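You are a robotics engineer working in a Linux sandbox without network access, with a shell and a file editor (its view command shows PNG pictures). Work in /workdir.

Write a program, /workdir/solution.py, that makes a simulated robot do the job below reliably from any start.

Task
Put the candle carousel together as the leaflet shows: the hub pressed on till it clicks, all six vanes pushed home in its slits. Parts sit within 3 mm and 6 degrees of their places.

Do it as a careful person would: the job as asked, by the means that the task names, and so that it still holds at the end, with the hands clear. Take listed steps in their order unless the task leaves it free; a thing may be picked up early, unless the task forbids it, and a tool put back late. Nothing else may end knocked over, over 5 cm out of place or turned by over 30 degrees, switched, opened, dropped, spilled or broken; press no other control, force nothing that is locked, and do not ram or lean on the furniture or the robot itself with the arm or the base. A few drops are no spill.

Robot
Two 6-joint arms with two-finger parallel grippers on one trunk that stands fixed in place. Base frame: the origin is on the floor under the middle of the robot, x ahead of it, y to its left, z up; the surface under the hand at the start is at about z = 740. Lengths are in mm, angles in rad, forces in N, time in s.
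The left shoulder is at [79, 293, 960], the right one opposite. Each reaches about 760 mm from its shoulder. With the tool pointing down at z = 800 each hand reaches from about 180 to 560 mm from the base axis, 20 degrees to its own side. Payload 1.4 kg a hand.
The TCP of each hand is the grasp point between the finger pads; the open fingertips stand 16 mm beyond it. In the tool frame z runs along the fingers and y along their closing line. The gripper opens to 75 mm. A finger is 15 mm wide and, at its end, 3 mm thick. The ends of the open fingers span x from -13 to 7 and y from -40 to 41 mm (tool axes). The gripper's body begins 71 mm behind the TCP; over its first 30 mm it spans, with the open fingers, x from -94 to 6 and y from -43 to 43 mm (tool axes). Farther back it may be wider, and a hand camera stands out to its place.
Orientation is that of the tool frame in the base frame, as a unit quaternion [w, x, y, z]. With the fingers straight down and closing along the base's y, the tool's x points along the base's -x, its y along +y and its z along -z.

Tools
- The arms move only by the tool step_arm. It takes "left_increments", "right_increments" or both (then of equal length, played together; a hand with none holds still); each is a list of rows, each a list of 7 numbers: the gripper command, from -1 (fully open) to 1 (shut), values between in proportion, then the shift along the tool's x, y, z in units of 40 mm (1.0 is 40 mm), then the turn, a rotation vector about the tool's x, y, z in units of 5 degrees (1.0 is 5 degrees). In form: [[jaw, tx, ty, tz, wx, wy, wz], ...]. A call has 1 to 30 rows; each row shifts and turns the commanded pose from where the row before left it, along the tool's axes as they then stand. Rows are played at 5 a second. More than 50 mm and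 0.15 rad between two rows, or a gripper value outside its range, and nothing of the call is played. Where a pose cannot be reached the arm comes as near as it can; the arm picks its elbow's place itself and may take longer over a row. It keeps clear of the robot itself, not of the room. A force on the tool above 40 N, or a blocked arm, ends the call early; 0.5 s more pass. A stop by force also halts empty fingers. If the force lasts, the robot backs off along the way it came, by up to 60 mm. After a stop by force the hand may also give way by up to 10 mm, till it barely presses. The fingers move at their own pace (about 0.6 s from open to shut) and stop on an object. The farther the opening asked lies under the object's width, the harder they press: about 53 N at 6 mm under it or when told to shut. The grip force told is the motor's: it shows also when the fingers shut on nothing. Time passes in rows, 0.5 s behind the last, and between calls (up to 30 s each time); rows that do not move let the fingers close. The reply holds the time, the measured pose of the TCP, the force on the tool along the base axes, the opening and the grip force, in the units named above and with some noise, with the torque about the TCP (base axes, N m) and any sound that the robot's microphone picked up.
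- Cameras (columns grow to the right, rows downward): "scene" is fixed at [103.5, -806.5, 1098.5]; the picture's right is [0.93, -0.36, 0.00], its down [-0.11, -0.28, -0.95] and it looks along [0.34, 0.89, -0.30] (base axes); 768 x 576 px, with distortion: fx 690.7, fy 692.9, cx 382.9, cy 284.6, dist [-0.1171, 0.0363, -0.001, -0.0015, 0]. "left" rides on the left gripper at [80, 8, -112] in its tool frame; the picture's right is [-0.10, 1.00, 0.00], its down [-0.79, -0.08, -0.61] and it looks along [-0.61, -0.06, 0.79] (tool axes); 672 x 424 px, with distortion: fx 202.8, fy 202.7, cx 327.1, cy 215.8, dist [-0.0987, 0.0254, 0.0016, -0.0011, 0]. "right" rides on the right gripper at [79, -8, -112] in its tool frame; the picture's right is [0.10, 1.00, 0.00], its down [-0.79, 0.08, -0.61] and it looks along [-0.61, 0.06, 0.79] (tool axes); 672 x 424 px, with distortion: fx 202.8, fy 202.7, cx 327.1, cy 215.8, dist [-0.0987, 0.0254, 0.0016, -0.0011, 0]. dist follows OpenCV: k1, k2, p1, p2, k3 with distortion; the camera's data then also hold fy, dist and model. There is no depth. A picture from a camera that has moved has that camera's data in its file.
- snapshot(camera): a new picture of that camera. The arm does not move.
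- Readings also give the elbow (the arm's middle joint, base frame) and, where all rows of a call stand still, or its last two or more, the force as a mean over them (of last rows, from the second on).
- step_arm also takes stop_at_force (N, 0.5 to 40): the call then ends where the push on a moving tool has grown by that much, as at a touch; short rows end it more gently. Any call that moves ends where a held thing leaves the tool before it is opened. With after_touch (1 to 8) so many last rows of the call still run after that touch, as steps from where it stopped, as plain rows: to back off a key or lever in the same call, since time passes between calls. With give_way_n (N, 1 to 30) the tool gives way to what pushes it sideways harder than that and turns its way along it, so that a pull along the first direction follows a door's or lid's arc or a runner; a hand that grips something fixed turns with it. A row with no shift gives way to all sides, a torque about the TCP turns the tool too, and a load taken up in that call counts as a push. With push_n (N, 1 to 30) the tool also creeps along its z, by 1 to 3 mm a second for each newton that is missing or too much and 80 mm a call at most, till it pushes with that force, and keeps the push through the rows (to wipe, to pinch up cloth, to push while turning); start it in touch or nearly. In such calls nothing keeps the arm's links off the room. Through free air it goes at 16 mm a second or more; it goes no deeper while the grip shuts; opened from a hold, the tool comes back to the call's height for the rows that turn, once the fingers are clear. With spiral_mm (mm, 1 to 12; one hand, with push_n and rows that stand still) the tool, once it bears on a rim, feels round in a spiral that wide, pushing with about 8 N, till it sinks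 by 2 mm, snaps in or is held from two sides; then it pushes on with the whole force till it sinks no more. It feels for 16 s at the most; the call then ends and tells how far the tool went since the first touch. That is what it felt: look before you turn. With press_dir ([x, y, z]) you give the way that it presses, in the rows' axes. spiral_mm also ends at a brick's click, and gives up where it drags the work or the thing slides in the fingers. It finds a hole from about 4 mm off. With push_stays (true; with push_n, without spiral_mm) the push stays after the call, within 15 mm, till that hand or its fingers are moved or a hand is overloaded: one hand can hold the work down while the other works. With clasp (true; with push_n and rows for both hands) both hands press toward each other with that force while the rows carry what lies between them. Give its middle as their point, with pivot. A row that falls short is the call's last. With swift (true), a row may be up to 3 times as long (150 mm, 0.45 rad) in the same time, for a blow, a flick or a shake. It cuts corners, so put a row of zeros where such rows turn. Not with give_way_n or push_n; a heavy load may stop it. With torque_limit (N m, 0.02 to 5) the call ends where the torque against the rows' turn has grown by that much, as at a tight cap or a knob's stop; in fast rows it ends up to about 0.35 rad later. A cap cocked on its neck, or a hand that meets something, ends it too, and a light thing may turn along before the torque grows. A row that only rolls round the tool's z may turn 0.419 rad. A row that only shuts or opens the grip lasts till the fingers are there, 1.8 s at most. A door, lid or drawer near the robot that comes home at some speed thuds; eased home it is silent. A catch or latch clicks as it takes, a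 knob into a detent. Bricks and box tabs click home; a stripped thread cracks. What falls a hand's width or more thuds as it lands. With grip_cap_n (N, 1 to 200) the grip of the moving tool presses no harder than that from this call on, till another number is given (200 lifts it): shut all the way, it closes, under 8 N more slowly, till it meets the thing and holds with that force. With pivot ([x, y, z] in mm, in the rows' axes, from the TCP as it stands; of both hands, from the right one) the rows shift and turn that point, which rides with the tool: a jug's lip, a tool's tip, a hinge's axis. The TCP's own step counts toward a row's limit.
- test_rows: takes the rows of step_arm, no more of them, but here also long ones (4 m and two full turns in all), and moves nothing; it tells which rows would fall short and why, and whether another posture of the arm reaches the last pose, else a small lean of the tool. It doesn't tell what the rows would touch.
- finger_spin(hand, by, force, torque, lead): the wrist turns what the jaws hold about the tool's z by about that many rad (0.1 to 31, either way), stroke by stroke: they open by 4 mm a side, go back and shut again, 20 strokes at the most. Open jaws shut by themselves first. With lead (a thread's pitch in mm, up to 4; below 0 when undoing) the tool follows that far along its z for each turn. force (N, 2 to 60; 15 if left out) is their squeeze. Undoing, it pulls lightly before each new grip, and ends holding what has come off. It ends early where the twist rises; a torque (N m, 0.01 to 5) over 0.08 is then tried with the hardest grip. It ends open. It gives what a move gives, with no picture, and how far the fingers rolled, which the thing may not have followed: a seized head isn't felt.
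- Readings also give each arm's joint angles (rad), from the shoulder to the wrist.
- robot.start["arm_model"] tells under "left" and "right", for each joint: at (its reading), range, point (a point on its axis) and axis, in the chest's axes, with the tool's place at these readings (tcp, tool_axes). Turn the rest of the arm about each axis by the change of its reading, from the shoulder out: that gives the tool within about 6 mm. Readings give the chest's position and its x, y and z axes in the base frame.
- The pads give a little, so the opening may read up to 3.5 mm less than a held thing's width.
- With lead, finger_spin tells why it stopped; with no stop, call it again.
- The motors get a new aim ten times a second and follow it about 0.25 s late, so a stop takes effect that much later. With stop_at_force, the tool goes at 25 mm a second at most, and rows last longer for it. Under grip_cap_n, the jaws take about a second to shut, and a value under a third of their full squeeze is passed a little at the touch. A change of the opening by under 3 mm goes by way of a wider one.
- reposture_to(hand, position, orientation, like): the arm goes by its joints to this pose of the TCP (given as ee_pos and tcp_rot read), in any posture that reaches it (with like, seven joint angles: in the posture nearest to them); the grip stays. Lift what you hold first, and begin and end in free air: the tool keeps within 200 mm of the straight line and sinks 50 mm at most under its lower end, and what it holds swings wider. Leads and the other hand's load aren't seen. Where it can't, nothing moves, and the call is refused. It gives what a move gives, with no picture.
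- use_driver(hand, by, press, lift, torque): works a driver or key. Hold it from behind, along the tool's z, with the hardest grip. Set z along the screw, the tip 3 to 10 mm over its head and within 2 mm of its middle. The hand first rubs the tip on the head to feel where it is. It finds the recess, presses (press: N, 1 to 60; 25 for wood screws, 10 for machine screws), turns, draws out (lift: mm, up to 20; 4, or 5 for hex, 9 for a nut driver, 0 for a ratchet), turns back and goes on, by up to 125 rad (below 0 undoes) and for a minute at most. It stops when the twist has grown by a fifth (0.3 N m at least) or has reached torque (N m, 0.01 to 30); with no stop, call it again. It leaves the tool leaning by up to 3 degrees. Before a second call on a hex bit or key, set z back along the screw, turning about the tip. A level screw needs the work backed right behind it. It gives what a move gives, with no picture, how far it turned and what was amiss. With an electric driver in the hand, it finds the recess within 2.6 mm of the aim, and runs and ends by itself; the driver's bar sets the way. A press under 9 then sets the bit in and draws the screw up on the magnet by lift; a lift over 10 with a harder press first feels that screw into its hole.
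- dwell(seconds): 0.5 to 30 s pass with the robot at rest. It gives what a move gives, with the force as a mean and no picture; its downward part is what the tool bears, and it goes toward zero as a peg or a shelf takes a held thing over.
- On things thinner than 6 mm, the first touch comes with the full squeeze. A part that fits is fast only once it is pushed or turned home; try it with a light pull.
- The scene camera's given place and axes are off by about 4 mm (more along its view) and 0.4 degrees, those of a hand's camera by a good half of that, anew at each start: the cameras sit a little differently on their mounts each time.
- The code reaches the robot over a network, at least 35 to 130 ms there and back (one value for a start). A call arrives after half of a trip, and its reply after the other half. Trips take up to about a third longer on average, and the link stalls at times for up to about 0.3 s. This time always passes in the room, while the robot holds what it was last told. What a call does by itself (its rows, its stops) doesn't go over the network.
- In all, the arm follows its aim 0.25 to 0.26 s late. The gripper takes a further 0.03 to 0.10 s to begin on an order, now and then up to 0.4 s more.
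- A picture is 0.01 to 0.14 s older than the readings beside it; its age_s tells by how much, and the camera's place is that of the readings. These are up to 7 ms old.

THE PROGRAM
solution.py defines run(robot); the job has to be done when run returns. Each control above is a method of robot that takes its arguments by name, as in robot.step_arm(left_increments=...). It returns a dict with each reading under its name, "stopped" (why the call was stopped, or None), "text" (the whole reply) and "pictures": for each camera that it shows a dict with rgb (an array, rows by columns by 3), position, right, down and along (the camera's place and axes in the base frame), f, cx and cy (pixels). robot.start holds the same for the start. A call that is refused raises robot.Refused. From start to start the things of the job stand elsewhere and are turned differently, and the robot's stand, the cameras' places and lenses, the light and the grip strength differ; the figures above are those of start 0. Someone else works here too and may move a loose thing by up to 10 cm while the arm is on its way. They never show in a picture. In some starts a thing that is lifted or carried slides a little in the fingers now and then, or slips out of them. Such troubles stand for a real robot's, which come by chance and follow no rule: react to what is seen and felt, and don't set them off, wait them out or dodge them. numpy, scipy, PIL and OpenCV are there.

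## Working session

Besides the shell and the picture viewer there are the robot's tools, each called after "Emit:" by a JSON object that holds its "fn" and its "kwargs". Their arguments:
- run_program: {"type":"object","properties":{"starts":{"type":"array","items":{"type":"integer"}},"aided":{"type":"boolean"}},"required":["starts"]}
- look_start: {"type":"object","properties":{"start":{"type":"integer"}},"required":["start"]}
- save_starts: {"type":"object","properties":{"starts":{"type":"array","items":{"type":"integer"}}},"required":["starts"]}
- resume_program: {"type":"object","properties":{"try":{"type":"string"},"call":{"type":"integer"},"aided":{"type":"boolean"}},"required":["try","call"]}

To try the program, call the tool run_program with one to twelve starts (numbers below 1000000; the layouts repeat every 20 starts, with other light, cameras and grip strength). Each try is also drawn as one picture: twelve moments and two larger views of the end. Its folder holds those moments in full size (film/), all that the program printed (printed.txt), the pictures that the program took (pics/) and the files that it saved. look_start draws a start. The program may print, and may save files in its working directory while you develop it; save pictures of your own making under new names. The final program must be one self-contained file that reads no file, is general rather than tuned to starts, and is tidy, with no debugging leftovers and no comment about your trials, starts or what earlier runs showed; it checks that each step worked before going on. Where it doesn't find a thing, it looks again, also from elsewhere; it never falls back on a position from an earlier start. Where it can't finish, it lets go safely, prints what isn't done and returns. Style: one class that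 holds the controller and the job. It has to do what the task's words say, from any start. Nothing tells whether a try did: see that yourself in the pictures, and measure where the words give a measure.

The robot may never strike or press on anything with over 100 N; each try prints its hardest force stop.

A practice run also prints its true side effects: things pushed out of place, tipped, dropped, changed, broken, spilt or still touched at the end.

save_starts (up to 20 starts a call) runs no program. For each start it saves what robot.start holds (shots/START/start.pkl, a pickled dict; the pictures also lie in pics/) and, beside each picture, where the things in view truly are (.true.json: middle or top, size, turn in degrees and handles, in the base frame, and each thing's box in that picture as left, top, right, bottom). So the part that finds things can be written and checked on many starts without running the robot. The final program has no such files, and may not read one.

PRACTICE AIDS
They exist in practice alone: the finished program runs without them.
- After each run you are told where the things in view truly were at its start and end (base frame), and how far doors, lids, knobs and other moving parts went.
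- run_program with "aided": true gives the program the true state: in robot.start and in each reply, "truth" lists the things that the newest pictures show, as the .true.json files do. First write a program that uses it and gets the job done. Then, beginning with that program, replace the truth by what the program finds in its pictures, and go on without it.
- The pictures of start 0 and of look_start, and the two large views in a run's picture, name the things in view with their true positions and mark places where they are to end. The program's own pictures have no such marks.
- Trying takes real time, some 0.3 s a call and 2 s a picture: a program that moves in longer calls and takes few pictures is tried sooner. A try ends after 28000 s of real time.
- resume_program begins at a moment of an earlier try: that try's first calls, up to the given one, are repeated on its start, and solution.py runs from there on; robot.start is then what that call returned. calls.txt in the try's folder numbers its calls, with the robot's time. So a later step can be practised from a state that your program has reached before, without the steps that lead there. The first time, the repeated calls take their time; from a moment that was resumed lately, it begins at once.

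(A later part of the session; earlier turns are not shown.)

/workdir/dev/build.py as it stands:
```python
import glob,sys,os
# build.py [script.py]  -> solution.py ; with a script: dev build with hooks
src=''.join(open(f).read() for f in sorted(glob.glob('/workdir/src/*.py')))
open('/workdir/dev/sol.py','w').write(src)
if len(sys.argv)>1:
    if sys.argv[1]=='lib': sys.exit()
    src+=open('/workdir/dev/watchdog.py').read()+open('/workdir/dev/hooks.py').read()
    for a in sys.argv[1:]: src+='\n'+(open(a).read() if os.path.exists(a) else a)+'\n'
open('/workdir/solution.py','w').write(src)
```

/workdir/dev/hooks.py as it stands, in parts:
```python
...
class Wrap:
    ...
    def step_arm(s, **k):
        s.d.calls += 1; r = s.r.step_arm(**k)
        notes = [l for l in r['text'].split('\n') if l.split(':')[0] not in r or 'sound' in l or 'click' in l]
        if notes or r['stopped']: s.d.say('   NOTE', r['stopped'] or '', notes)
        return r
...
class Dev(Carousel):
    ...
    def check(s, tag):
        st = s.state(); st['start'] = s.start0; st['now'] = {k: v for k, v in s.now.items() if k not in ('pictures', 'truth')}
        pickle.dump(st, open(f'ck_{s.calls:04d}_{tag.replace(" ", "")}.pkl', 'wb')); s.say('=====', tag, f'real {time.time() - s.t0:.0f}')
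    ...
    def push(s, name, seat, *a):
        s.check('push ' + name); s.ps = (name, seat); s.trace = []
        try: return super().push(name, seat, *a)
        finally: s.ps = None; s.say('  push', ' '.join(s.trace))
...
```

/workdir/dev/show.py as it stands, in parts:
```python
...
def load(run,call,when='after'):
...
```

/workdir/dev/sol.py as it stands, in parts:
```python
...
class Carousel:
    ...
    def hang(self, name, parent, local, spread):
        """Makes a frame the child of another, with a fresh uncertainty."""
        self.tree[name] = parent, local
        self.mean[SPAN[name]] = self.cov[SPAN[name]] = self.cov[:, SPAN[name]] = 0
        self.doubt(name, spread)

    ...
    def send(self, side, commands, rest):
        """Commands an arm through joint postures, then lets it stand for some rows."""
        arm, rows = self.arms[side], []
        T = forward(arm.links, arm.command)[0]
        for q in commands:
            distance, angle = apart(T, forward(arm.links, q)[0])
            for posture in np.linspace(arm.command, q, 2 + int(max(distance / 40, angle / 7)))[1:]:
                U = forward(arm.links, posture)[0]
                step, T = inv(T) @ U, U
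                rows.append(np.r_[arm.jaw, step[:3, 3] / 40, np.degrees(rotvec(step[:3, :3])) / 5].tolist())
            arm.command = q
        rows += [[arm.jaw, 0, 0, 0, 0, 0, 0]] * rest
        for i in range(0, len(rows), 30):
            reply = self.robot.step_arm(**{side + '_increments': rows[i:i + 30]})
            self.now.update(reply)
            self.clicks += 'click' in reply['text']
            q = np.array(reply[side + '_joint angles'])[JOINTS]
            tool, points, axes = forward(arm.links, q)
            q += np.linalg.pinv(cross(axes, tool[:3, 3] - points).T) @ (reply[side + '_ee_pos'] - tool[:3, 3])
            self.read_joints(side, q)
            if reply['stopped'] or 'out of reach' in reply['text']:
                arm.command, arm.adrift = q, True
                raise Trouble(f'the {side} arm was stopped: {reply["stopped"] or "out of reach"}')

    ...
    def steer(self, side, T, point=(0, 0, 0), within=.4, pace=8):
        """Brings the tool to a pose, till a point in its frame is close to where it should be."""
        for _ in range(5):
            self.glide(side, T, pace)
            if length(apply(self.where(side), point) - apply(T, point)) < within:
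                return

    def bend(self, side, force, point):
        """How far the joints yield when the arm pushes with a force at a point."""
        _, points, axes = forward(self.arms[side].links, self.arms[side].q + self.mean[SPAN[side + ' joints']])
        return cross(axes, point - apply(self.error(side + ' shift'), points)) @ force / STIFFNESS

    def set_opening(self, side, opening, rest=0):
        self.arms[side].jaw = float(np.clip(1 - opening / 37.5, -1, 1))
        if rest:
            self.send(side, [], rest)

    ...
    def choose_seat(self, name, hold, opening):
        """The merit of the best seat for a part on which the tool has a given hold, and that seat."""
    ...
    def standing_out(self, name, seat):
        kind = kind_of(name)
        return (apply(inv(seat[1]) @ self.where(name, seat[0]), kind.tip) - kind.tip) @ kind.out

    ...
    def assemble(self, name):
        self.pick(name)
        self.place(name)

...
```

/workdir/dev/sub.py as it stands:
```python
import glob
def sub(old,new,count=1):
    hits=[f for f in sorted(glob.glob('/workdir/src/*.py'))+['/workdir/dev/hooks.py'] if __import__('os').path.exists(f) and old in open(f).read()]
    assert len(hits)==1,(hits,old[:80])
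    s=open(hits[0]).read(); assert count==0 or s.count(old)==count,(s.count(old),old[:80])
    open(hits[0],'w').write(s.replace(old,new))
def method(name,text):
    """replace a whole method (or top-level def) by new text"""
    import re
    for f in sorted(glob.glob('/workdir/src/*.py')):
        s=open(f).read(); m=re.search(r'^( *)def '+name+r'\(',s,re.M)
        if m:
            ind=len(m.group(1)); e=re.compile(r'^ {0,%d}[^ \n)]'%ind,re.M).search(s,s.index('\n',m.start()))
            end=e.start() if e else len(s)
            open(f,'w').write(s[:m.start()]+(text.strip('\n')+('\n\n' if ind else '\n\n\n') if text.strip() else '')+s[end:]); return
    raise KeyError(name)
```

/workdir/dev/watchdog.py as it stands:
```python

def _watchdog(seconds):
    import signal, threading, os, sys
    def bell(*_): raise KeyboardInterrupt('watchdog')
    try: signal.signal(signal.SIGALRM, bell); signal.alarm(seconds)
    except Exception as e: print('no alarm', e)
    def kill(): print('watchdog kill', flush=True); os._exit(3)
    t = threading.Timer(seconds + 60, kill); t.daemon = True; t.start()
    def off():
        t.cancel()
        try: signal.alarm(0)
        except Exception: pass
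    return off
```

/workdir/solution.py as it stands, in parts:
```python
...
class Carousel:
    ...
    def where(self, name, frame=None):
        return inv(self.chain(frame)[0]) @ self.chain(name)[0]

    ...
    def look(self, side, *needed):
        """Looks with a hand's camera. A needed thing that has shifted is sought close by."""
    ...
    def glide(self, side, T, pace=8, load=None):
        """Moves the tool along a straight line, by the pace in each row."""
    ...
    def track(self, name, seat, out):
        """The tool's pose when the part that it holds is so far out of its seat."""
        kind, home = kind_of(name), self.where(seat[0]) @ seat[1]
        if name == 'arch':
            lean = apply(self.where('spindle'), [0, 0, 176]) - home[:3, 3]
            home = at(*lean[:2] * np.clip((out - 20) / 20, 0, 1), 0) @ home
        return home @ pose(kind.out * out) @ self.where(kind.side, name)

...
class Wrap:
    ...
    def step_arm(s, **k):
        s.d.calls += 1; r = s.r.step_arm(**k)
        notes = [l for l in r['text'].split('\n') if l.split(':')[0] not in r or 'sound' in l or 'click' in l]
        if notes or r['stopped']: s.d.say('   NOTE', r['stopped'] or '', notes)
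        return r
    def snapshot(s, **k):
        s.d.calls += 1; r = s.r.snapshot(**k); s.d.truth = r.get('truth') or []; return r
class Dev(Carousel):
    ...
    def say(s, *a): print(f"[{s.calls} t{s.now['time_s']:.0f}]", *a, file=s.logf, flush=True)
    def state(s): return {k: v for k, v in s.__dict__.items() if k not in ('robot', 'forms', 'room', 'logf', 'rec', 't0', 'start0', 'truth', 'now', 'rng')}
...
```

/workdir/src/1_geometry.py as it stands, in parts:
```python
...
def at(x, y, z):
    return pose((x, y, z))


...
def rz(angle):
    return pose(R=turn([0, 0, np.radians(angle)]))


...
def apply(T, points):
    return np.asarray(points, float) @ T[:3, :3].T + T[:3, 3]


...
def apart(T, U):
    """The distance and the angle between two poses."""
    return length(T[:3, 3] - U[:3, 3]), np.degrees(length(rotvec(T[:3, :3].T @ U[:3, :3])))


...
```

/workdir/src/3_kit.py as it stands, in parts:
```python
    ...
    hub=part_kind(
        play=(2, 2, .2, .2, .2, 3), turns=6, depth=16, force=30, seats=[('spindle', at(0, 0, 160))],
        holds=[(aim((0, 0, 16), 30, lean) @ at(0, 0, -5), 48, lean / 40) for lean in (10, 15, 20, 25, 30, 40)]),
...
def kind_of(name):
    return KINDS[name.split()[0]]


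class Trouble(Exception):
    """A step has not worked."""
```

```bash
cd /workdir; grep -H NOTE runs/007_*/log.txt | cut -c1-250 | head; grep -A4 "push hub" runs/007_start13/log.txt | cut -c1-700; sed -n 395,402p runs/007_start0/calls.txt | cut -c1-300; python3 - <<'E'
import pickle,glob,numpy as np
np.set_printoptions(precision=1,suppress=True,linewidth=200)
rec=pickle.load(open('/workdir/runs/007_start0/rec.pkl','rb'))
print([ (r['call'],r['F']) for r in rec if 380<r['call']<403])
for r in ('007_start0','007_start13'):
  for f in sorted(glob.glob(f'/workdir/runs/{r}/lk_*.pkl'))[-24:]:
    d=pickle.load(open(f,'rb')); print(f[-8:-4],[(t['name'].split()[-1][:3],t['centre'],t['yaw'],t['tilt']) for t in d['truth'] if t['name'].split()[-1] in('hub','spindle','base') or t['name'].endswith('vane') and t['centre'][2]>800])
E
```

```text
[324 t466] ===== push hub real 840
[347 t488]   push 15.3/0.7@0(7) 12.4/0.1@0(7) 11.7/0.6@0(2) 9.5/0.5@0(6) 7.2/0.4@0(6) 5.1/0.5@0(8) 4.6/0.3@0(9) 4.1/0.6@2(8) 3.7/0.8@4(10) 3.0/1.0@6(6) 2.9/0.9@6(9) 2.4/1.1@8(14) 2.1/1.2@10(11) 1.6/1.5@12(16) 1.1/1.8@16(18) 0.4/1.5@20(20) 0.3/1.4@20(20) -1.9/3.2@24(24) -1.2/2.6@24(24) -3.7/3.9@31(27) -3.8/3.9@31(27) 0.1/2.0@15(22) 2.5/1.3@0(9)
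[348 t488]   look l ar:123/80 ba:217/85 ca1:23/87 ca2:22/92 hu:146/87 re:109/72 sp:107/88 va2:15/90 va3:21/89  | hu [ -1.9  -0.6 181.9] true[-1.4 -0.7  1.1] tilt1
[349 t488]   look r ar:122/80 bl:84/86 fi:17/88 hu:66/82 sp:28/39 LOST sp | hu [ -2.4  -0.3 182.9] true[-0.9 -1.   0.1] tilt1
[349 t488]   out 4.4
395 554.7 s step_arm
396 555.7 s step_arm
397 556.7 s step_arm
398 557.7 s step_arm
399 558.8 s step_arm
400 559.8 s step_arm
401 560.8 s step_arm
402 560.9 s snapshot
[(381, [2.6, -2.8, 1.2]), (382, [3.2, -2.0, 2.5]), (383, [4.2, -2.7, 5.2]), (384, [3.7, -3.4, 5.6]), (385, [0.1, -0.1, 5.9]), (386, [0.1, 0.3, 9.1]), (387, [1.7, -1.2, 10.9]), (388, [2.5, -1.0, 13.5]), (389, [-2.8, 2.4, 12.5]), (390, [0.6, -2.1, 18.7]), (391, [-2.6, 1.8, 20.7]), (392, [0.1, -0.6, 22.7]), (393, [-1.7, 1.6, 22.8]), (394, [-2.3, 1.8, 24.6]), (395, [-1.8, 1.7, 24.8]), (396, [-1.8, 1.5, 25.0]), (397, [-2.2, 1.3, 25.0]), (398, [0.8, -0.6, 30.3]), (399, [0.3, 0.2, 27.6]), (400, [-0.2, -0.4, 24.8]), (401, [1.4, -0.6, 13.1])]
0356 [('bas', [414.0, 26.0, 758.0], -96.0, 0), ('spi', [414.0, 26.0, 835.0], -141.0, 0), ('hub', [414.0, 27.0, 957.0], -141.0, 1)]
0358 [('bas', [414.0, 26.0, 758.0], -96.0, 0), ('spi', [414.0, 26.0, 835.0], -141.0, 0), ('hub', [414.0, 27.0, 957.0], -141.0, 1)]
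0363 [('bas', [414.0, 26.0, 758.0], -96.0, 0), ('spi', [414.0, 26.0, 835.0], -141.0, 0), ('hub', [413.0, 27.0, 943.0], -141.0, 0)]
0364 [('bas', [414.0, 26.0, 758.0], -96.0, 0), ('spi', [414.0, 26.0, 835.0], -141.0, 0), ('hub', [413.0, 27.0, 943.0], -141.0, 0)]
0370 [('bas', [414.0, 26.0, 758.0], -96.0, 0), ('spi', [414.0, 26.0, 835.0], -141.0, 0), ('hub', [414.0, 27.0, 938.0], -141.0, 1)]
0371 [('bas', [414.0, 26.0, 758.0], -96.0, 0), ('spi', [414.0, 26.0, 835.0], -141.0, 0), ('hub', [414.0, 27.0, 938.0], -141.0, 1)]
0402 [('bas', [414.0, 26.0, 758.0], -96.0, 0), ('spi', [415.0, 25.0, 835.0], -141.0, 1), ('hub', [415.0, 25.0, 923.0], -141.0, 0)]
0403 [('bas', [414.0, 26.0, 758.0], -96.0, 0), ('spi', [415.0, 25.0, 835.0], -141.0, 1), ('hub', [415.0, 25.0, 923.0], -141.0, 0)]
0406 [('bas', [414.0, 26.0, 758.0], -96.0, 0), ('spi', [414.0, 26.0, 835.0], -141.0, 0), ('hub', [414.0, 25.0, 923.0], -141.0, 0)]
0407 [('bas', [414.0, 26.0, 758.0], -96.0, 0), ('spi', [414.0, 26.0, 835.0], -141.0, 0), ('hub', [414.0, 25.0, 923.0], -141.0, 0)]
0413 [('bas', [414.0, 26.0, 758.0], -96.0, 0), ('spi', [414.0, 26.0, 835.0], -141.0, 0), ('hub', [414.0, 25.0, 923.0], -141.0, 0)]
0416 [('bas', [414.0, 26.0, 758.0], -96.0, 0), ('spi', [414.0, 26.0, 835.0], -141.0, 0), ('hub', [414.0, 25.0, 923.0], -141.0, 0)]
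0419 [('bas', [414.0, 26.0, 758.0], -96.0, 0), ('spi', [414.0, 26.0, 835.0], -141.0, 0), ('hub', [414.0, 25.0, 923.0], -141.0, 0)]
0428 [('bas', [414.0, 26.0, 758.0], -96.0, 0), ('spi', [414.0, 26.0, 835.0], -141.0, 0), ('hub', [414.0, 25.0, 923.0], -141.0, 0)]
0430 [('bas', [414.0, 26.0, 758.0], -96.0, 0), ('spi', [414.0, 26.0, 835.0], -141.0, 0), ('van', [426.0, -59.0, 923.0], -81.0, 35), ('hub', [414.0, 25.0, 923.0], -141.0, 0)]
0432 [('bas', [414.0, 26.0, 758.0], -96.0, 0), ('spi', [414.0, 26.0, 835.0], -141.0, 0), ('van', [426.0, -59.0, 923.0], -81.0, 35), ('hub', [414.0, 25.0, 923.0], -141.0, 0)]
0434 [('bas', [414.0, 26.0, 758.0], -96.0, 0), ('spi', [414.0, 26.0, 835.0], -141.0, 0), ('van', [428.0, -49.0, 924.0], -81.0, 35), ('hub', [414.0, 25.0, 923.0], -141.0, 0)]
0435 [('bas', [414.0, 26.0, 758.0], -96.0, 0), ('spi', [414.0, 26.0, 835.0], -141.0, 0), ('van', [428.0, -49.0, 924.0], -81.0, 35), ('hub', [414.0, 25.0, 923.0], -141.0, 0)]
0441 [('bas', [414.0, 26.0, 758.0], -96.0, 0), ('spi', [414.0, 26.0, 835.0], -141.0, 0), ('van', [425.0, -41.0, 924.0], -81.0, 34), ('hub', [414.0, 25.0, 923.0], -141.0, 0)]
0442 [('bas', [414.0, 26.0, 758.0], -96.0, 0), ('spi', [414.0, 26.0, 835.0], -141.0, 0), ('van', [425.0, -41.0, 924.0], -81.0, 34), ('hub', [414.0, 25.0, 923.0], -141.0, 0)]
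0508 [('bas', [414.0, 26.0, 758.0], -96.0, 0), ('spi', [413.0, 27.0, 835.0], -137.0, 1), ('van', [421.0, -23.0, 923.0], -80.0, 34), ('hub', [411.0, 29.0, 923.0], -137.0, 1)]
0509 [('bas', [414.0, 26.0, 758.0], -96.0, 0), ('spi', [413.0, 27.0, 835.0], -137.0, 1), ('van', [421.0, -23.0, 923.0], -80.0, 34), ('hub', [411.0, 29.0, 923.0], -137.0, 1)]
0512 [('bas', [414.0, 26.0, 758.0], -96.0, 0), ('spi', [414.0, 25.0, 835.0], -137.0, 0), ('van', [424.0, -27.0, 920.0], -79.0, 35), ('hub', [413.0, 25.0, 923.0], -137.0, 0)]
0513 [('bas', [414.0, 26.0, 758.0], -96.0, 0), ('spi', [414.0, 25.0, 835.0], -137.0, 0), ('van', [424.0, -27.0, 920.0], -79.0, 35), ('hub', [413.0, 25.0, 923.0], -137.0, 0)]
0307 [('bas', [432.0, 20.0, 758.0], -77.0, 0), ('spi', [432.0, 20.0, 835.0], -122.0, 0), ('hub', [427.0, 25.0, 957.0], 178.0, 0)]
0309 [('bas', [432.0, 20.0, 758.0], -77.0, 0), ('spi', [432.0, 20.0, 835.0], -122.0, 0), ('hub', [427.0, 24.0, 957.0], 178.0, 0)]
0312 [('bas', [432.0, 20.0, 758.0], -77.0, 0), ('spi', [432.0, 20.0, 835.0], -122.0, 0), ('hub', [431.0, 21.0, 944.0], 178.0, 0)]
0313 [('bas', [432.0, 20.0, 758.0], -77.0, 0), ('spi', [432.0, 20.0, 835.0], -122.0, 0), ('hub', [431.0, 21.0, 944.0], 178.0, 0)]
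0322 [('bas', [432.0, 20.0, 758.0], -77.0, 0), ('spi', [432.0, 20.0, 835.0], -122.0, 0), ('hub', [431.0, 21.0, 937.0], 178.0, 0)]
0323 [('bas', [432.0, 20.0, 758.0], -77.0, 0), ('spi', [432.0, 20.0, 835.0], -122.0, 0), ('hub', [431.0, 21.0, 937.0], 178.0, 0)]
0348 [('bas', [432.0, 20.0, 758.0], -77.0, 0), ('spi', [431.0, 21.0, 835.0], -122.0, 1), ('hub', [430.0, 23.0, 923.0], 178.0, 1)]
0349 [('bas', [432.0, 20.0, 758.0], -77.0, 0), ('spi', [431.0, 21.0, 835.0], -122.0, 1), ('hub', [430.0, 23.0, 923.0], 178.0, 1)]
0352 [('bas', [432.0, 20.0, 758.0], -77.0, 0), ('spi', [432.0, 21.0, 835.0], -122.0, 0), ('hub', [432.0, 21.0, 923.0], 178.0, 0)]
0353 [('bas', [432.0, 20.0, 758.0], -77.0, 0), ('spi', [432.0, 21.0, 835.0], -122.0, 0), ('hub', [432.0, 21.0, 923.0], 178.0, 0)]
0359 [('bas', [432.0, 20.0, 758.0], -77.0, 0), ('spi', [432.0, 21.0, 835.0], -122.0, 0), ('hub', [432.0, 21.0, 923.0], 178.0, 0)]
0361 [('bas', [432.0, 20.0, 758.0], -77.0, 0), ('spi', [432.0, 21.0, 835.0], -122.0, 0), ('hub', [432.0, 21.0, 923.0], 178.0, 0)]
0367 [('bas', [432.0, 20.0, 758.0], -77.0, 0), ('spi', [432.0, 21.0, 835.0], -122.0, 0), ('hub', [432.0, 21.0, 923.0], 178.0, 0)]
0373 [('bas', [432.0, 20.0, 758.0], -77.0, 0), ('spi', [432.0, 21.0, 835.0], -122.0, 0), ('hub', [432.0, 21.0, 923.0], 178.0, 0)]
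0375 [('bas', [432.0, 20.0, 758.0], -77.0, 0), ('spi', [432.0, 21.0, 835.0], -122.0, 0), ('van', [473.0, -55.0, 927.0], -63.0, 34), ('hub', [432.0, 21.0, 923.0], 178.0, 0)]
0380 [('bas', [432.0, 20.0, 758.0], -77.0, 0), ('spi', [432.0, 21.0, 835.0], -122.0, 0), ('van', [473.0, -55.0, 926.0], -63.0, 34), ('hub', [432.0, 21.0, 923.0], 178.0, 0)]
0384 [('bas', [432.0, 20.0, 758.0], -77.0, 0), ('spi', [432.0, 21.0, 835.0], -122.0, 0), ('van', [466.0, -46.0, 922.0], -62.0, 34), ('hub', [432.0, 21.0, 923.0], 178.0, 0)]
0385 [('bas', [432.0, 20.0, 758.0], -77.0, 0), ('spi', [432.0, 21.0, 835.0], -122.0, 0), ('van', [466.0, -45.0, 922.0], -62.0, 34), ('hub', [432.0, 21.0, 923.0], 178.0, 0)]
0389 [('bas', [432.0, 20.0, 758.0], -77.0, 0), ('spi', [432.0, 21.0, 835.0], -122.0, 0), ('van', [464.0, -39.0, 924.0], -62.0, 35), ('hub', [432.0, 21.0, 923.0], 178.0, 0)]
0390 [('bas', [432.0, 20.0, 758.0], -77.0, 0), ('spi', [432.0, 21.0, 835.0], -122.0, 0), ('van', [464.0, -39.0, 924.0], -62.0, 35), ('hub', [432.0, 21.0, 923.0], 178.0, 0)]
0458 [('bas', [432.0, 20.0, 758.0], -77.0, 0), ('spi', [430.0, 22.0, 835.0], -118.0, 2), ('van', [453.0, -23.0, 924.0], -62.0, 35), ('hub', [427.0, 24.0, 923.0], -179.0, 2)]
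0459 [('bas', [432.0, 20.0, 758.0], -77.0, 0), ('spi', [430.0, 22.0, 835.0], -118.0, 2), ('van', [453.0, -23.0, 924.0], -62.0, 35), ('hub', [427.0, 24.0, 923.0], -179.0, 2)]
0462 [('bas', [432.0, 20.0, 758.0], -77.0, 0), ('spi', [432.0, 20.0, 835.0], -119.0, 0), ('van', [458.0, -26.0, 919.0], -61.0, 35), ('hub', [432.0, 20.0, 923.0], -179.0, 0)]
0463 [('bas', [432.0, 20.0, 758.0], -77.0, 0), ('spi', [432.0, 20.0, 835.0], -119.0, 0), ('van', [458.0, -26.0, 919.0], -61.0, 35), ('hub', [432.0, 20.0, 923.0], -179.0, 0)]
```

```bash
cd /workdir; python3 dev/build.py lib; python3 dev/show.py runs/007_start0 2 3 1 370:hub:220:160 371:hub:220:160 402:hub:220:160 403:hub:220:160 406:hub:220:160 407:hub:220:160 441:hub:220:160 512:hub:220:160 513:hub:220:160
```

```text
(no output)
```

View /workdir/v/m.png

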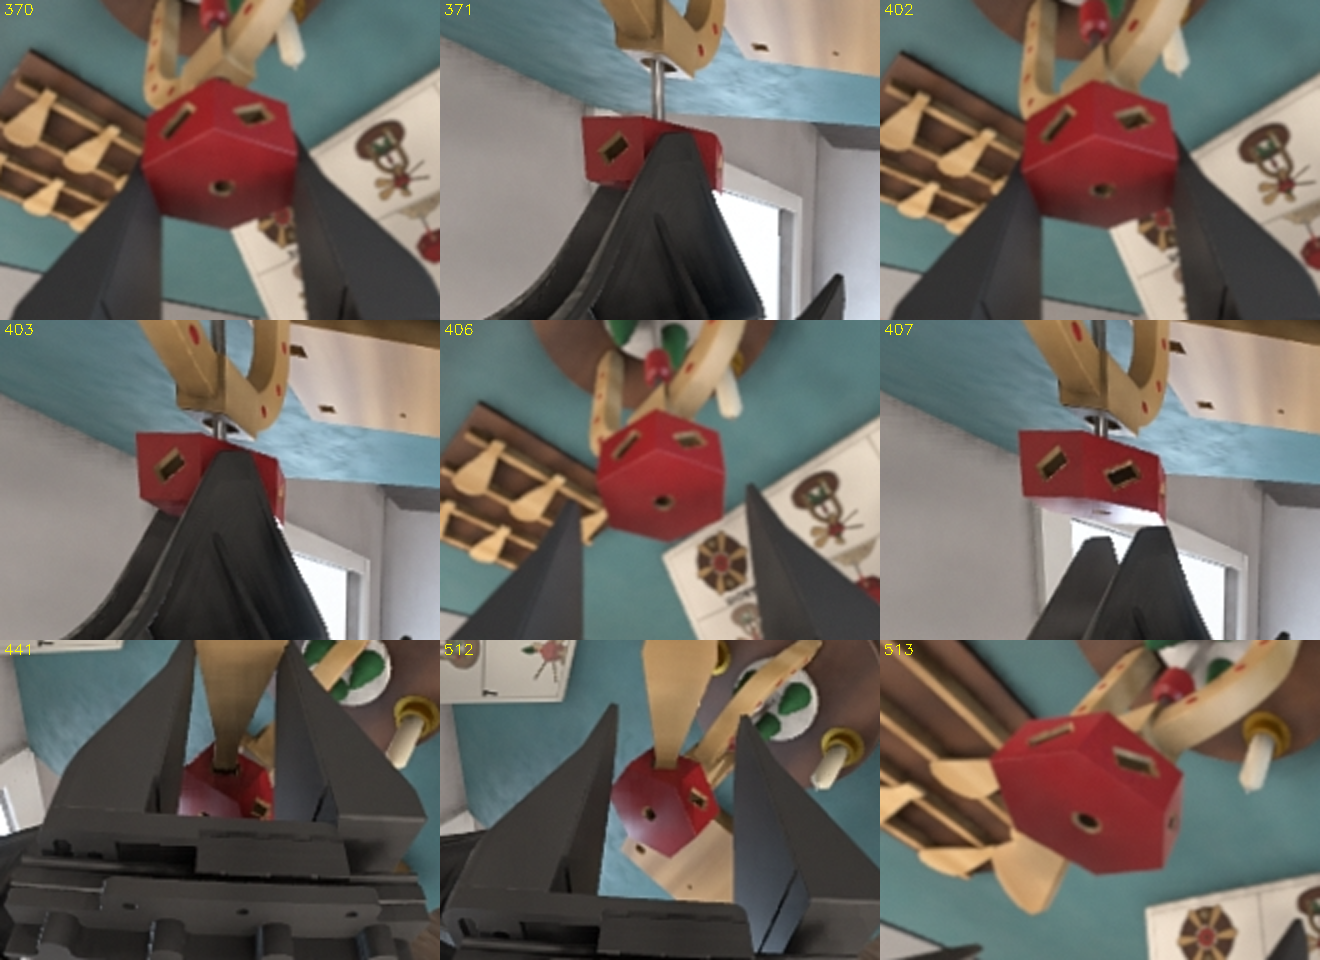

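```bash
cd /workdir; cat > dev/resume.py <<'E'
# resume.py ck_file script.py -> dev build that starts from that checkpoint
import sys,zlib,base64,os
s=base64.b64encode(zlib.compress(open(sys.argv[1],'rb').read())).decode()
open('/tmp/state.py','w').write(f"STATE = '{s}'\n"); os.system('python3 /workdir/dev/build.py /tmp/state.py '+' '.join(sys.argv[2:]))
E
cat > /tmp/s.py <<'E'
LIMIT = 600
def tr(c, r=None):
    t = (r or c.now).get('truth') or []
    return [(x['name'].split()[-1][:3], x['centre'], x['yaw'], x['tilt']) for x in t if x['name'].split()[-1] in ('hub', 'spindle', 'base') or x['name'].endswith('vane') and x['centre'][2] > 800]
def script(c):
    name, seat = c.ps; c.ps = None; s = 'left'
    c.look('left')
    for o in (12, 9, 6, 4): c.glide(s, c.track(name, seat, o), load=0)
    c.say(tr(c)); T = c.where(s); c.say(c.now['text'])
    down = (T[:3, :3].T @ [0, 0, -1]).tolist()
    for f in (10, 20, 25, 30, 30):
        r = c.robot.step_arm(left_increments=[[1, 0, 0, 0, 0, 0, 0]] * 20, push_n=f, press_dir=down)
        c.say(f, r['left_ee_pos'], r['left_contact_force'], tr(c, r), r['stopped'], [l for l in r['text'].split('\n') if l.split(':')[0] not in r])
        c.say(tr(c, c.robot.snapshot(camera='right')))
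    for k in range(5):
        r = c.robot.step_arm(left_increments=[[1, *(-np.array(down) * 3 / 40), 0, 0, 0]] * 2)
        c.say('up', r['left_ee_pos'], r['left_contact_force'], tr(c, c.robot.snapshot(camera='right')))
E
python3 dev/resume.py runs/007_start0/ck_0376_pushhub.pkl /tmp/s.py; ls -la solution.py
```

```text
-rw-r--r-- 1 agent agent 245877 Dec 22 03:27 solution.py
```

Emit:
{"fn": "resume_program", "kwargs": {"try": "007_start0", "call": 376, "aided": true}}

```text
start 0: the program ran to its end; ended at 533 s after 0 calls; force stops 0; side effects: cc hub is still touched; picture: runs/008_start0/film.png
truly, at the start (base frame, mm): carousel base middle [414.0, 26.0, 758.0], turned -96.0 degrees; tree spindle middle [408.0, 312.0, 834.0], turned -98.0 degrees; carousel arch middle [482.0, 261.0, 824.0], turned -98.0 degrees; finial middle [296.0, 232.0, 773.0], turned -98.0 degrees; small candle middle [312.0, 346.0, 780.0], turned -98.0 degrees; small candle middle [304.0, 289.0, 780.0], turned -98.0 degrees; carousel vane middle [355.0, -182.0, 762.0], turned -99.0 degrees; carousel vane middle [332.0, -288.0, 762.0], turned -102.0 degrees; carousel vane middle [417.0, -194.0, 762.0], turned -101.0 degrees; carousel vane middle [398.0, -301.0, 762.0], turned -98.0 degrees; carousel vane middle [478.0, -206.0, 762.0], turned -103.0 degrees; carousel vane middle [460.0, -313.0, 762.0], turned -100.0 degrees; slotted hub middle [381.0, 225.0, 774.0], turned -98.0 degrees; carousel parts block middle [388.0, 274.0, 751.0], turned -98.0 degrees; vane rest middle [406.0, -250.0, 750.0], turned -101.0 degrees; candle carousel leaflet middle [724.0, -43.0, 873.0], turned -98.0 degrees
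truly, at the end (base frame, mm): carousel base middle [414.0, 26.0, 758.0], turned -97.0 degrees; tree spindle middle [413.0, 26.0, 835.0], turned -141.0 degrees; carousel arch middle [413.0, 26.0, 824.0], turned 84.0 degrees; finial middle [296.0, 232.0, 773.0], turned -98.0 degrees; small candle middle [350.0, 33.0, 794.0], turned 160.0 degrees; small candle middle [477.0, 18.0, 794.0], turned -146.0 degrees; carousel vane middle [355.0, -182.0, 762.0], turned -99.0 degrees; carousel vane middle [332.0, -288.0, 762.0], turned -102.0 degrees; carousel vane middle [417.0, -194.0, 762.0], turned -101.0 degrees; carousel vane middle [398.0, -301.0, 762.0], turned -98.0 degrees; carousel vane middle [478.0, -206.0, 762.0], turned -103.0 degrees; carousel vane middle [460.0, -313.0, 762.0], turned -100.0 degrees; slotted hub middle [412.0, 27.0, 933.0], turned -141.0 degrees; carousel parts block middle [388.0, 274.0, 751.0], turned -98.0 degrees; candle carousel leaflet middle [724.0, -43.0, 873.0], turned -98.0 degrees; vane rest middle [406.0, -250.0, 750.0], turned -101.0 degrees
Traceback (most recent call last):
  File "solution.py", line 1165, in run
    try: c = Dev(robot); script(c)
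                         ~~~~~~^^^
  File "solution.py", line 1181, in script
    name, seat = c.ps; c.ps = None; s = 'left'
    ^^^^^^^^^^
TypeError: cannot unpack non-iterable NoneType object

calls 376 sim 533.0 real 0
```

```bash
cd /workdir; sed -i "s/s.check('push ' + name); s.ps = (name, seat); s.trace = \[\]/s.ps = (name, seat); s.trace = []; s.check('push ' + name)/" dev/hooks.py; sed -i "s/name, seat = c.ps; c.ps = None; s = 'left'/name = 'hub'; s = 'left'; seat = c.choose_seat(name, c.where(s, name), 60)[1]/" /tmp/s.py; python3 dev/resume.py runs/007_start0/ck_0376_pushhub.pkl /tmp/s.py
```

```text
(no output)
```

Emit:
{"fn": "resume_program", "kwargs": {"try": "007_start0", "call": 376, "aided": true}}

```text
start 0: the program ran to its end; ended at 572 s after 25 calls; force stops 0; side effects: cc hub is still touched; picture: runs/009_start0/film.png
truly, at the start (base frame, mm): carousel base middle [414.0, 26.0, 758.0], turned -96.0 degrees; tree spindle middle [408.0, 312.0, 834.0], turned -98.0 degrees; carousel arch middle [482.0, 261.0, 824.0], turned -98.0 degrees; finial middle [296.0, 232.0, 773.0], turned -98.0 degrees; small candle middle [312.0, 346.0, 780.0], turned -98.0 degrees; small candle middle [304.0, 289.0, 780.0], turned -98.0 degrees; carousel vane middle [355.0, -182.0, 762.0], turned -99.0 degrees; carousel vane middle [332.0, -288.0, 762.0], turned -102.0 degrees; carousel vane middle [417.0, -194.0, 762.0], turned -101.0 degrees; carousel vane middle [398.0, -301.0, 762.0], turned -98.0 degrees; carousel vane middle [478.0, -206.0, 762.0], turned -103.0 degrees; carousel vane middle [460.0, -313.0, 762.0], turned -100.0 degrees; slotted hub middle [381.0, 225.0, 774.0], turned -98.0 degrees; carousel parts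 block middle [388.0, 274.0, 751.0], turned -98.0 degrees; vane rest middle [406.0, -250.0, 750.0], turned -101.0 degrees; candle carousel leaflet middle [724.0, -43.0, 873.0], turned -98.0 degrees
truly, at the end (base frame, mm): carousel base middle [414.0, 26.0, 758.0], turned -97.0 degrees; tree spindle middle [419.0, 27.0, 835.0], turned -141.0 degrees; carousel arch middle [419.0, 26.0, 825.0], turned 83.0 degrees; finial middle [296.0, 232.0, 773.0], turned -98.0 degrees; small candle middle [350.0, 33.0, 794.0], turned 160.0 degrees; small candle middle [477.0, 18.0, 794.0], turned -146.0 degrees; carousel vane middle [355.0, -182.0, 762.0], turned -99.0 degrees; carousel vane middle [332.0, -288.0, 762.0], turned -102.0 degrees; carousel vane middle [417.0, -194.0, 762.0], turned -101.0 degrees; carousel vane middle [398.0, -301.0, 762.0], turned -98.0 degrees; carousel vane middle [478.0, -206.0, 762.0], turned -103.0 degrees; carousel vane middle [460.0, -313.0, 762.0], turned -100.0 degrees; slotted hub middle [426.0, 27.0, 923.0], turned -81.0 degrees; carousel parts block middle [388.0, 274.0, 751.0], turned -98.0 degrees; candle carousel leaflet middle [724.0, -43.0, 873.0], turned -98.0 degrees; vane rest middle [406.0, -250.0, 750.0], turned -101.0 degrees
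calls 401 sim 542.3 real 113
```

```bash
cd /workdir; cut -c1-420 runs/009_start0/log.txt
```

```text
[377 t533]   look l ar:181/80 ba:196/90 ca1:17/94 ca2:18/93 hu:141/84 re:246/74 sp:149/86 va1:25/90 va2:17/92 va4:15/92 va5:12/91  | hu [ -1.8  -0.8 194.1] true[ 1.  -1.3 -1.1] tilt1
[381 t542] [('bas', [414.0, 26.0, 758.0], -97.0, 0), ('spi', [413.0, 26.0, 835.0], -141.0, 1), ('hub', [412.0, 26.0, 923.0], -81.0, 1)]
[381 t542] time_s: 542.3
left_ee_pos: [412.6, 26.2, 931.7]
left_tcp_rot: [0.143, -0.059, 0.988, 0.02]
left_contact_force: [0.9, -0.2, 1.4]
left_wrist_torque: [0.0, 0.05, -0.02]
left_opening: 47.7
left_grip_force: 52.8
left_joint angles: [0.675, 0.649, 0.0, 1.136, 1.168, 1.792, 0.771]
left_elbow: [196.9, 188.2, 1169.0]
right_ee_pos: [284.9, -29.4, 992.7]
right_tcp_rot: [-0.376, 0.607, -0.581, -0.392]
right_contact_force: [0.3, -0.2, -0.5]
right_wrist_torque: [0.01, 0.03, -0.05]
right_opening: 74.7
right_grip_force: 0.0
right_joint angles: [0.538, -0.185, 0.0, 2.267, 0.248, 0.639, -0.651]
right_elbow: [34.8, -315.4, 1217.8]
left joints allow a turn about the tool's z of: [1.222, -1.222]
chest position: [0.2, -0.1, 960.1]
chest axes: [[1.0, 0.0, 0.0], [0.0, 1.0, 0.0], [0.0, 0.0, 1.0]]
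heard: snap
[382 t542] 10 [411.8, 27.1, 930.0] [1.9, -2.3, 13.5] [('bas', [414.0, 26.0, 758.0], -97.0, 0), ('spi', [413.0, 26.0, 835.0], -141.0, 1), ('hub', [411.0, 27.0, 923.0], -81.0, 1)] None []
[383 t542] [('bas', [414.0, 26.0, 758.0], -97.0, 0), ('spi', [413.0, 26.0, 835.0], -141.0, 1), ('hub', [411.0, 27.0, 923.0], -81.0, 1)]
[384 t542] 20 [415.1, 27.5, 927.9] [-0.6, 0.2, 21.4] [('bas', [414.0, 26.0, 758.0], -97.0, 0), ('spi', [414.0, 27.0, 835.0], -141.0, 1), ('hub', [415.0, 28.0, 923.0], -82.0, 1)] None []
[385 t542] [('bas', [414.0, 26.0, 758.0], -97.0, 0), ('spi', [414.0, 27.0, 835.0], -141.0, 1), ('hub', [415.0, 28.0, 923.0], -82.0, 1)]
[386 t542] 25 [421.8, 29.1, 923.8] [-1.8, 2.3, 24.8] [('bas', [414.0, 26.0, 758.0], -97.0, 0), ('spi', [418.0, 27.0, 835.0], -142.0, 3), ('hub', [423.0, 29.0, 923.0], -82.0, 3)] None []
[387 t542] [('bas', [414.0, 26.0, 758.0], -97.0, 0), ('spi', [418.0, 27.0, 835.0], -142.0, 3), ('hub', [423.0, 29.0, 923.0], -82.0, 3)]
[388 t542] 30 [421.7, 29.7, 918.6] [-0.8, 0.0, 31.4] [('bas', [414.0, 26.0, 758.0], -97.0, 0), ('spi', [418.0, 28.0, 835.0], -142.0, 4), ('hub', [424.0, 29.0, 923.0], -82.0, 4)] None []
[389 t542] [('bas', [414.0, 26.0, 758.0], -97.0, 0), ('spi', [418.0, 28.0, 835.0], -142.0, 4), ('hub', [424.0, 29.0, 923.0], -82.0, 4)]
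[390 t542] 30 [421.8, 29.8, 918.5] [-1.4, 0.1, 31.4] [('bas', [414.0, 26.0, 758.0], -97.0, 0), ('spi', [418.0, 27.0, 835.0], -142.0, 4), ('hub', [424.0, 29.0, 923.0], -82.0, 4)] None []
[391 t542] [('bas', [414.0, 26.0, 758.0], -97.0, 0), ('spi', [418.0, 27.0, 835.0], -142.0, 4), ('hub', [424.0, 29.0, 923.0], -82.0, 4)]
[393 t542] up [423.0, 28.8, 921.9] [-3.5, 3.0, 24.6] [('bas', [414.0, 26.0, 758.0], -97.0, 0), ('spi', [419.0, 27.0, 835.0], -142.0, 4), ('hub', [424.0, 29.0, 923.0], -82.0, 4)]
[395 t542] up [424.5, 27.5, 925.6] [-4.3, 2.7, 20.5] [('bas', [414.0, 26.0, 758.0], -97.0, 0), ('spi', [419.0, 27.0, 835.0], -142.0, 4), ('hub', [425.0, 28.0, 923.0], -82.0, 4)]
[397 t542] up [424.2, 26.3, 926.8] [-3.9, 3.9, 13.1] [('bas', [414.0, 26.0, 758.0], -97.0, 0), ('spi', [419.0, 27.0, 835.0], -142.0, 4), ('hub', [425.0, 28.0, 923.0], -82.0, 4)]
[399 t542] up [424.9, 26.0, 928.3] [-3.8, 4.2, 3.8] [('bas', [414.0, 26.0, 758.0], -97.0, 0), ('spi', [419.0, 27.0, 835.0], -142.0, 4), ('hub', [426.0, 28.0, 923.0], -82.0, 4)]
[401 t542] up [424.4, 25.7, 929.4] [-5.2, 4.6, -4.7] [('bas', [414.0, 26.0, 758.0], -97.0, 0), ('spi', [419.0, 27.0, 835.0], -141.0, 4), ('hub', [426.0, 27.0, 923.0], -81.0, 4)]
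[401 t542] ===== end real 113
```

```bash
cd /workdir
cat > /tmp/p.py <<'E'
import sys; sys.path.insert(0,'/workdir/dev')
from sub import *
sub("if l.split(':')[0] not in r or 'sound' in l or 'click' in l]","if l.split(':')[0] not in r or l.startswith('heard')]")
sub("self.clicks += 'click' in reply['text']","self.clicks += any(sound in str(reply.get('heard')) for sound in ('snap', 'click'))")
sub("depth=16, force=30, seats=[('spindle', at(0, 0, 160))]","depth=12, force=14, seats=[('spindle', at(0, 0, 164))]")
E
python3 /tmp/p.py; cat > /tmp/s.py <<'E'
LIMIT = 900
def tr(c):
    t = c.now.get('truth') or []
    return ' '.join(f"{x['name'].split()[-1][:2]}{np.array(x['centre']).astype(int)}{x['yaw']:.0f}/{x['tilt']}" for x in t if x['name'].split()[-1] in ('hub', 'spindle', 'base', 'arch') or x['name'].endswith('vane') and x['centre'][2] > 800)
class Dev(Dev):
    def push(s, name, seat):
        side = kind_of(name).side; s.ps = (name, seat); s.trace = []; s.check('push ' + name); s.ps = None
        for o in np.arange(14, 3, -2.):
            s.glide(side, s.track(name, seat, o), load=0); s.say(o, round(s.standing_out(name, seat), 1), tr(s))
        for f in (0, .5, 1, 1.5, 2, 2.5, 3, 4, 5, 6, 3, 0):
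            way = -(s.where(seat[0]) @ seat[1])[:3, 0]
            s.glide(side, s.track(name, seat, 2), load=s.bend(side, f * way, apply(s.where(name), (-40, 0, 0))))
            s.say('F', f, round(s.standing_out(name, seat), 1), s.now['right_contact_force'], tr(s))
            if s.standing_out(name, seat) < -14: break
        s.glide(side, s.track(name, seat, 4), load=0); s.say(tr(s))
        s.set_opening(side, 46, 3); s.say(tr(s)); s.glide(side, s.where(side) @ at(0, 0, -40), 6); s.say(tr(s)); s.look(side); s.look('left')
        raise Trouble('done')
def script(c):
    name = 'hub'; s = 'left'; seat = c.choose_seat(name, c.where(s, name), 60)[1]
    seat = min(((seat[0], at(0, 0, 164) @ rz(60 * k)) for k in range(6)), key=lambda x: apart(c.where('spindle') @ x[1], c.where('hub'))[1])
    c.look('left'); c.steer(s, c.track(name, seat, 14))
    for o in (10, 7, 5, 3, 2, 1, 0, -1, -2):
        c.glide(s, c.track(name, seat, o), load=0); c.say(o, round(c.standing_out(name, seat), 1), c.now['left_contact_force'], tr(c))
        if c.clicks: break
    c.hang(name, 'spindle', seat[1], (.3, .3, .3, .5, .5, 3)); c.seats[name] = seat
    c.set_opening(s, 62, 3); c.glide(s, c.where(s) @ at(0, 0, -40), 6); c.look(s); c.look('right')
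    c.assemble('vane 1')
E
python3 dev/resume.py runs/007_start0/ck_0376_pushhub.pkl /tmp/s.py
```

```text
(no output)
```

Emit:
{"fn": "resume_program", "kwargs": {"try": "007_start0", "call": 376, "aided": true}}

```text
start 0: the program ran to its end; ended at 627 s after 75 calls; force stops 0; side effects: none; picture: runs/010_start0/film.png
truly, at the start (base frame, mm): carousel base middle [414.0, 26.0, 758.0], turned -96.0 degrees; tree spindle middle [408.0, 312.0, 834.0], turned -98.0 degrees; carousel arch middle [482.0, 261.0, 824.0], turned -98.0 degrees; finial middle [296.0, 232.0, 773.0], turned -98.0 degrees; small candle middle [312.0, 346.0, 780.0], turned -98.0 degrees; small candle middle [304.0, 289.0, 780.0], turned -98.0 degrees; carousel vane middle [355.0, -182.0, 762.0], turned -99.0 degrees; carousel vane middle [332.0, -288.0, 762.0], turned -102.0 degrees; carousel vane middle [417.0, -194.0, 762.0], turned -101.0 degrees; carousel vane middle [398.0, -301.0, 762.0], turned -98.0 degrees; carousel vane middle [478.0, -206.0, 762.0], turned -103.0 degrees; carousel vane middle [460.0, -313.0, 762.0], turned -100.0 degrees; slotted hub middle [381.0, 225.0, 774.0], turned -98.0 degrees; carousel parts block middle [388.0, 274.0, 751.0], turned -98.0 degrees; vane rest middle [406.0, -250.0, 750.0], turned -101.0 degrees; candle carousel leaflet middle [724.0, -43.0, 873.0], turned -98.0 degrees
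truly, at the end (base frame, mm): carousel base middle [414.0, 26.0, 758.0], turned -97.0 degrees; tree spindle middle [413.0, 26.0, 835.0], turned -138.0 degrees; carousel arch middle [413.0, 26.0, 824.0], turned 83.0 degrees; finial middle [296.0, 232.0, 773.0], turned -98.0 degrees; small candle middle [350.0, 33.0, 794.0], turned 160.0 degrees; small candle middle [477.0, 18.0, 794.0], turned -146.0 degrees; carousel vane middle [424.0, -26.0, 920.0], turned -79.0 degrees; carousel vane middle [332.0, -288.0, 762.0], turned -102.0 degrees; carousel vane middle [417.0, -194.0, 762.0], turned -101.0 degrees; carousel vane middle [398.0, -301.0, 762.0], turned -98.0 degrees; carousel vane middle [478.0, -206.0, 762.0], turned -103.0 degrees; carousel vane middle [460.0, -313.0, 762.0], turned -100.0 degrees; slotted hub middle [413.0, 26.0, 923.0], turned -137.0 degrees; vane rest middle [406.0, -250.0, 750.0], turned -101.0 degrees; carousel parts block middle [388.0, 274.0, 751.0], turned -98.0 degrees; candle carousel leaflet middle [724.0, -43.0, 873.0], turned -98.0 degrees
TROUBLE done
calls 451 sim 626.1 real 152
```

```bash
cd /workdir; grep -v "steer\|travel" runs/010_start0/log.txt | cut -c1-220 | sed -E 's/ (bl|re|fi|ca[12]|va[2-6]):[0-9]+\/[0-9]+//g'
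```

```text
[377 t533]   look l ar:179/79 ba:196/90 hu:141/83 sp:149/86 va1:25/90  | hu [ -1.8  -0.8 194. ] true[ 1.1 -1.3 -1. ] tilt1
[383 t540] 10 10.6 [3.1, -2.3, 0.8] ba[414  26 758]-97/0 sp[413  26 835]-141/1 ar[413  26 824]84/1 hu[412  27 933]-141/1
[384 t541] 7 7.9 [1.7, -1.0, 1.8] ba[414  26 758]-97/0 sp[413  26 835]-141/0 ar[413  26 824]84/0 hu[412  27 930]-141/1
[385 t542] 5 5.8 [2.5, -2.4, 1.3] ba[414  26 758]-97/0 sp[413  27 835]-141/1 ar[413  26 824]84/1 hu[412  27 928]-141/1
[386 t543] 3 3.3 [4.4, -2.6, 0.2] ba[414  26 758]-97/0 sp[413  26 835]-141/0 ar[413  26 824]84/0 hu[412  27 925]-141/1
[387 t544] 2 2.2 [4.1, -3.2, 1.1] ba[414  26 758]-97/0 sp[413  27 835]-141/1 ar[413  26 824]84/0 hu[412  27 924]-141/1
[388 t544]    NOTE  ['heard: snap']
[388 t545] 1 1.2 [4.3, -3.0, 0.7] ba[414  26 758]-97/0 sp[413  27 835]-141/1 ar[413  26 824]83/0 hu[412  27 923]-141/1
[391 t549]   look l ar:144/82 ba:189/90 hu:123/90 sp:131/87 va1:19/91  | hu [ -0.6   0.6 182.4] true[ 0.6 -0.6  0.6] tilt0
[392 t549]   look r ar:78/82 hu:92/82 sp:21/82  | hu [ -0.7   0.7 182.9] true[ 0.7 -0.7  0.1] tilt0
[392 t549] ===== pick vane 1 real 34
[395 t559]   look r ar:13/41 ba:60/85 va1:62/92  | hu [ -0.7   0.7 182.9] true[ 0.7 -0.7  0.1] tilt0
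[397 t563]   look r ba:28/63 va1:66/92  | hu [ -0.7   0.7 182.9] true[ 0.7 -0.7  0.1] tilt0
[400 t566]   look r va1:66/89  | hu [ -0.7   0.7 182.9] true[ 0.7 -0.7  0.1] tilt0
[406 t574]   look r ba:25/59 va1:77/88  | va1 [213.1 -35.3  48.6] true[0.5 2.1 0.4] tilt0
[406 t574] ===== place vane 1 real 63
[408 t578]   look r ar:47/81 ba:109/89 hu:40/83 sp:44/92 va1:89/91  | va1 [ 83.7  22.7 181.8] true[ 2.2 -0.1  1.2] tilt35
[413 t587]   look l ar:129/85 ba:100/88 hu:95/89 sp:116/86 va1:21/72  | va1 [ 84.5  22.4 182.5] true[ 1.4  0.3 -0.5] tilt35
[415 t589]   look r ar:48/86 ba:126/90 hu:51/78 sp:65/88 va1:97/90  | va1 [ 70.2  22.3 183.6] true[1.5 0.6 0.4] tilt35
[416 t589]   look l ar:133/86 ba:98/88 hu:98/90 sp:111/88 va1:17/56  | va1 [ 70.2  22.3 183.6] true[1.5 0.6 0.4] tilt35
[422 t596]   look r ar:47/89 ba:132/89 hu:52/67 sp:77/86 va1:99/90  | va1 [ 64.7  18.8 182. ] true[ 1.5  0.4 -0. ] tilt35
[423 t596]   look l ar:127/86 ba:96/89 hu:99/89 sp:111/87  | va1 [ 64.6  18.8 182. ] true[1.5 0.4 0. ] tilt35
[428 t602] ===== push vane 1 real 108
[429 t603] 14.0 13.7 ba[414  26 758]-97/0 sp[413  26 835]-141/0 ar[413  26 824]83/0 va[424 -37 925]-81/35 hu[413  27 923]-141/0
[430 t604] 12.0 12.0 ba[414  26 758]-97/0 sp[414  26 835]-141/0 ar[413  26 824]83/0 va[424 -36 924]-80/35 hu[414  27 923]-141/0
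[431 t605] 10.0 9.6 ba[414  26 758]-97/0 sp[413  26 835]-141/0 ar[413  26 824]83/0 va[424 -33 924]-80/35 hu[413  27 923]-140/0
[432 t606] 8.0 8.0 ba[414  26 758]-97/0 sp[413  26 835]-141/0 ar[413  26 824]83/0 va[423 -32 924]-80/35 hu[413  27 923]-140/0
[433 t607] 6.0 5.5 ba[414  26 758]-97/0 sp[413  26 835]-141/0 ar[413  26 824]83/0 va[423 -29 924]-80/35 hu[413  27 923]-141/0
[434 t608] 4.0 4.1 ba[414  26 758]-97/0 sp[414  26 835]-141/0 ar[413  26 824]83/0 va[423 -28 924]-80/35 hu[414  27 923]-141/0
[435 t609] F 0 2.1 [-1.8, -3.5, -1.8] ba[414  26 758]-97/0 sp[413  27 835]-141/1 ar[413  26 824]83/1 va[421 -26 924]-80/35 hu[412  28 923]-141/1
[436 t610] F 0.5 0.2 [-2.6, -4.7, -1.1] ba[414  26 758]-97/0 sp[413  27 835]-141/1 ar[413  27 825]83/1 va[422 -24 924]-80/35 hu[412  29 923]-141/1
[437 t611] F 1 -0.3 [1.7, 0.6, 0.4] ba[414  26 758]-97/0 sp[413  27 835]-141/1 ar[413  27 825]83/1 va[422 -24 924]-81/35 hu[413  29 923]-141/1
[438 t612] F 1.5 -1.8 [2.7, 3.1, 0.1] ba[414  26 758]-97/0 sp[414  28 835]-141/1 ar[413  27 825]83/1 va[422 -22 923]-81/35 hu[414  30 923]-141/1
[439 t614] F 2 -3.5 [-2.1, -3.1, -2.1] ba[414  26 758]-97/0 sp[414  29 836]-141/2 ar[413  28 826]83/2 va[422 -21 924]-81/35 hu[413  31 924]-141/2
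[440 t614] F 2.5 -4.4 [3.0, 3.4, 0.0] ba[414  26 758]-97/0 sp[413  29 835]-141/2 ar[413  29 826]83/2 va[422 -19 923]-80/35 hu[413  33 923]-141/2
[441 t616] F 3 -5.1 [-2.1, -4.0, -1.6] ba[414  26 758]-97/0 sp[413  30 835]-141/3 ar[413  29 826]83/2 va[422 -19 924]-80/35 hu[413  33 923]-140/3
[442 t617] F 4 -7.1 [-3.7, -5.1, -1.8] ba[414  26 758]-97/0 sp[413  30 835]-140/3 ar[413  29 827]83/3 va[422 -17 924]-80/35 hu[412  35 923]-140/3
[443 t618] F 5 -9.2 [2.1, 1.8, 1.4] ba[414  26 758]-97/0 sp[413  31 835]-139/4 ar[413  30 828]83/4 va[422 -15 924]-80/35 hu[412  37 923]-139/4
[444 t619] F 6 -10.8 [3.0, 2.6, 0.9] ba[414  26 758]-97/0 sp[413  32 835]-138/4 ar[413  31 828]83/4 va[422 -14 923]-80/35 hu[412  38 923]-138/4
[445 t620] F 3 -6.7 [2.2, 2.5, 0.8] ba[414  26 758]-97/0 sp[413  31 835]-137/4 ar[413  30 827]83/3 va[422 -16 924]-80/35 hu[411  36 923]-137/4
[446 t622] F 0 -0.1 [0.4, 1.1, 0.7] ba[414  26 758]-97/0 sp[412  28 835]-138/2 ar[412  28 825]83/1 va[421 -22 924]-81/35 hu[411  30 923]-137/2
[447 t622] ba[414  26 758]-97/0 sp[413  27 835]-137/1 ar[413  27 824]83/1 va[421 -24 924]-81/35 hu[412  28 923]-137/1
[448 t624] ba[414  26 758]-97/0 sp[413  26 835]-138/0 ar[413  26 824]83/0 va[424 -26 920]-79/35 hu[413  26 923]-137/0
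[449 t626] ba[414  26 758]-97/0 sp[413  26 835]-138/0 ar[413  26 824]83/0 va[424 -26 920]-79/35 hu[413  26 923]-137/0
[450 t626]   look r ar:66/82 ba:144/80 hu:74/85 sp:84/86 va1:96/13 LOST va1 | va1 [ 52.7  -6.7 215.8] true[ -2.3  23.  -35.8] tilt35
[451 t626]   look l ar:131/83 ba:96/88 hu:93/85 sp:119/83 va1:28/21 LOST va1 | va1 [ 52.7  -6.8 215.7] true[ -2.3  23.1 -35.7] tilt35
[451 t626] EXC Trouble('done')
[451 t626] ===== end real 152
```

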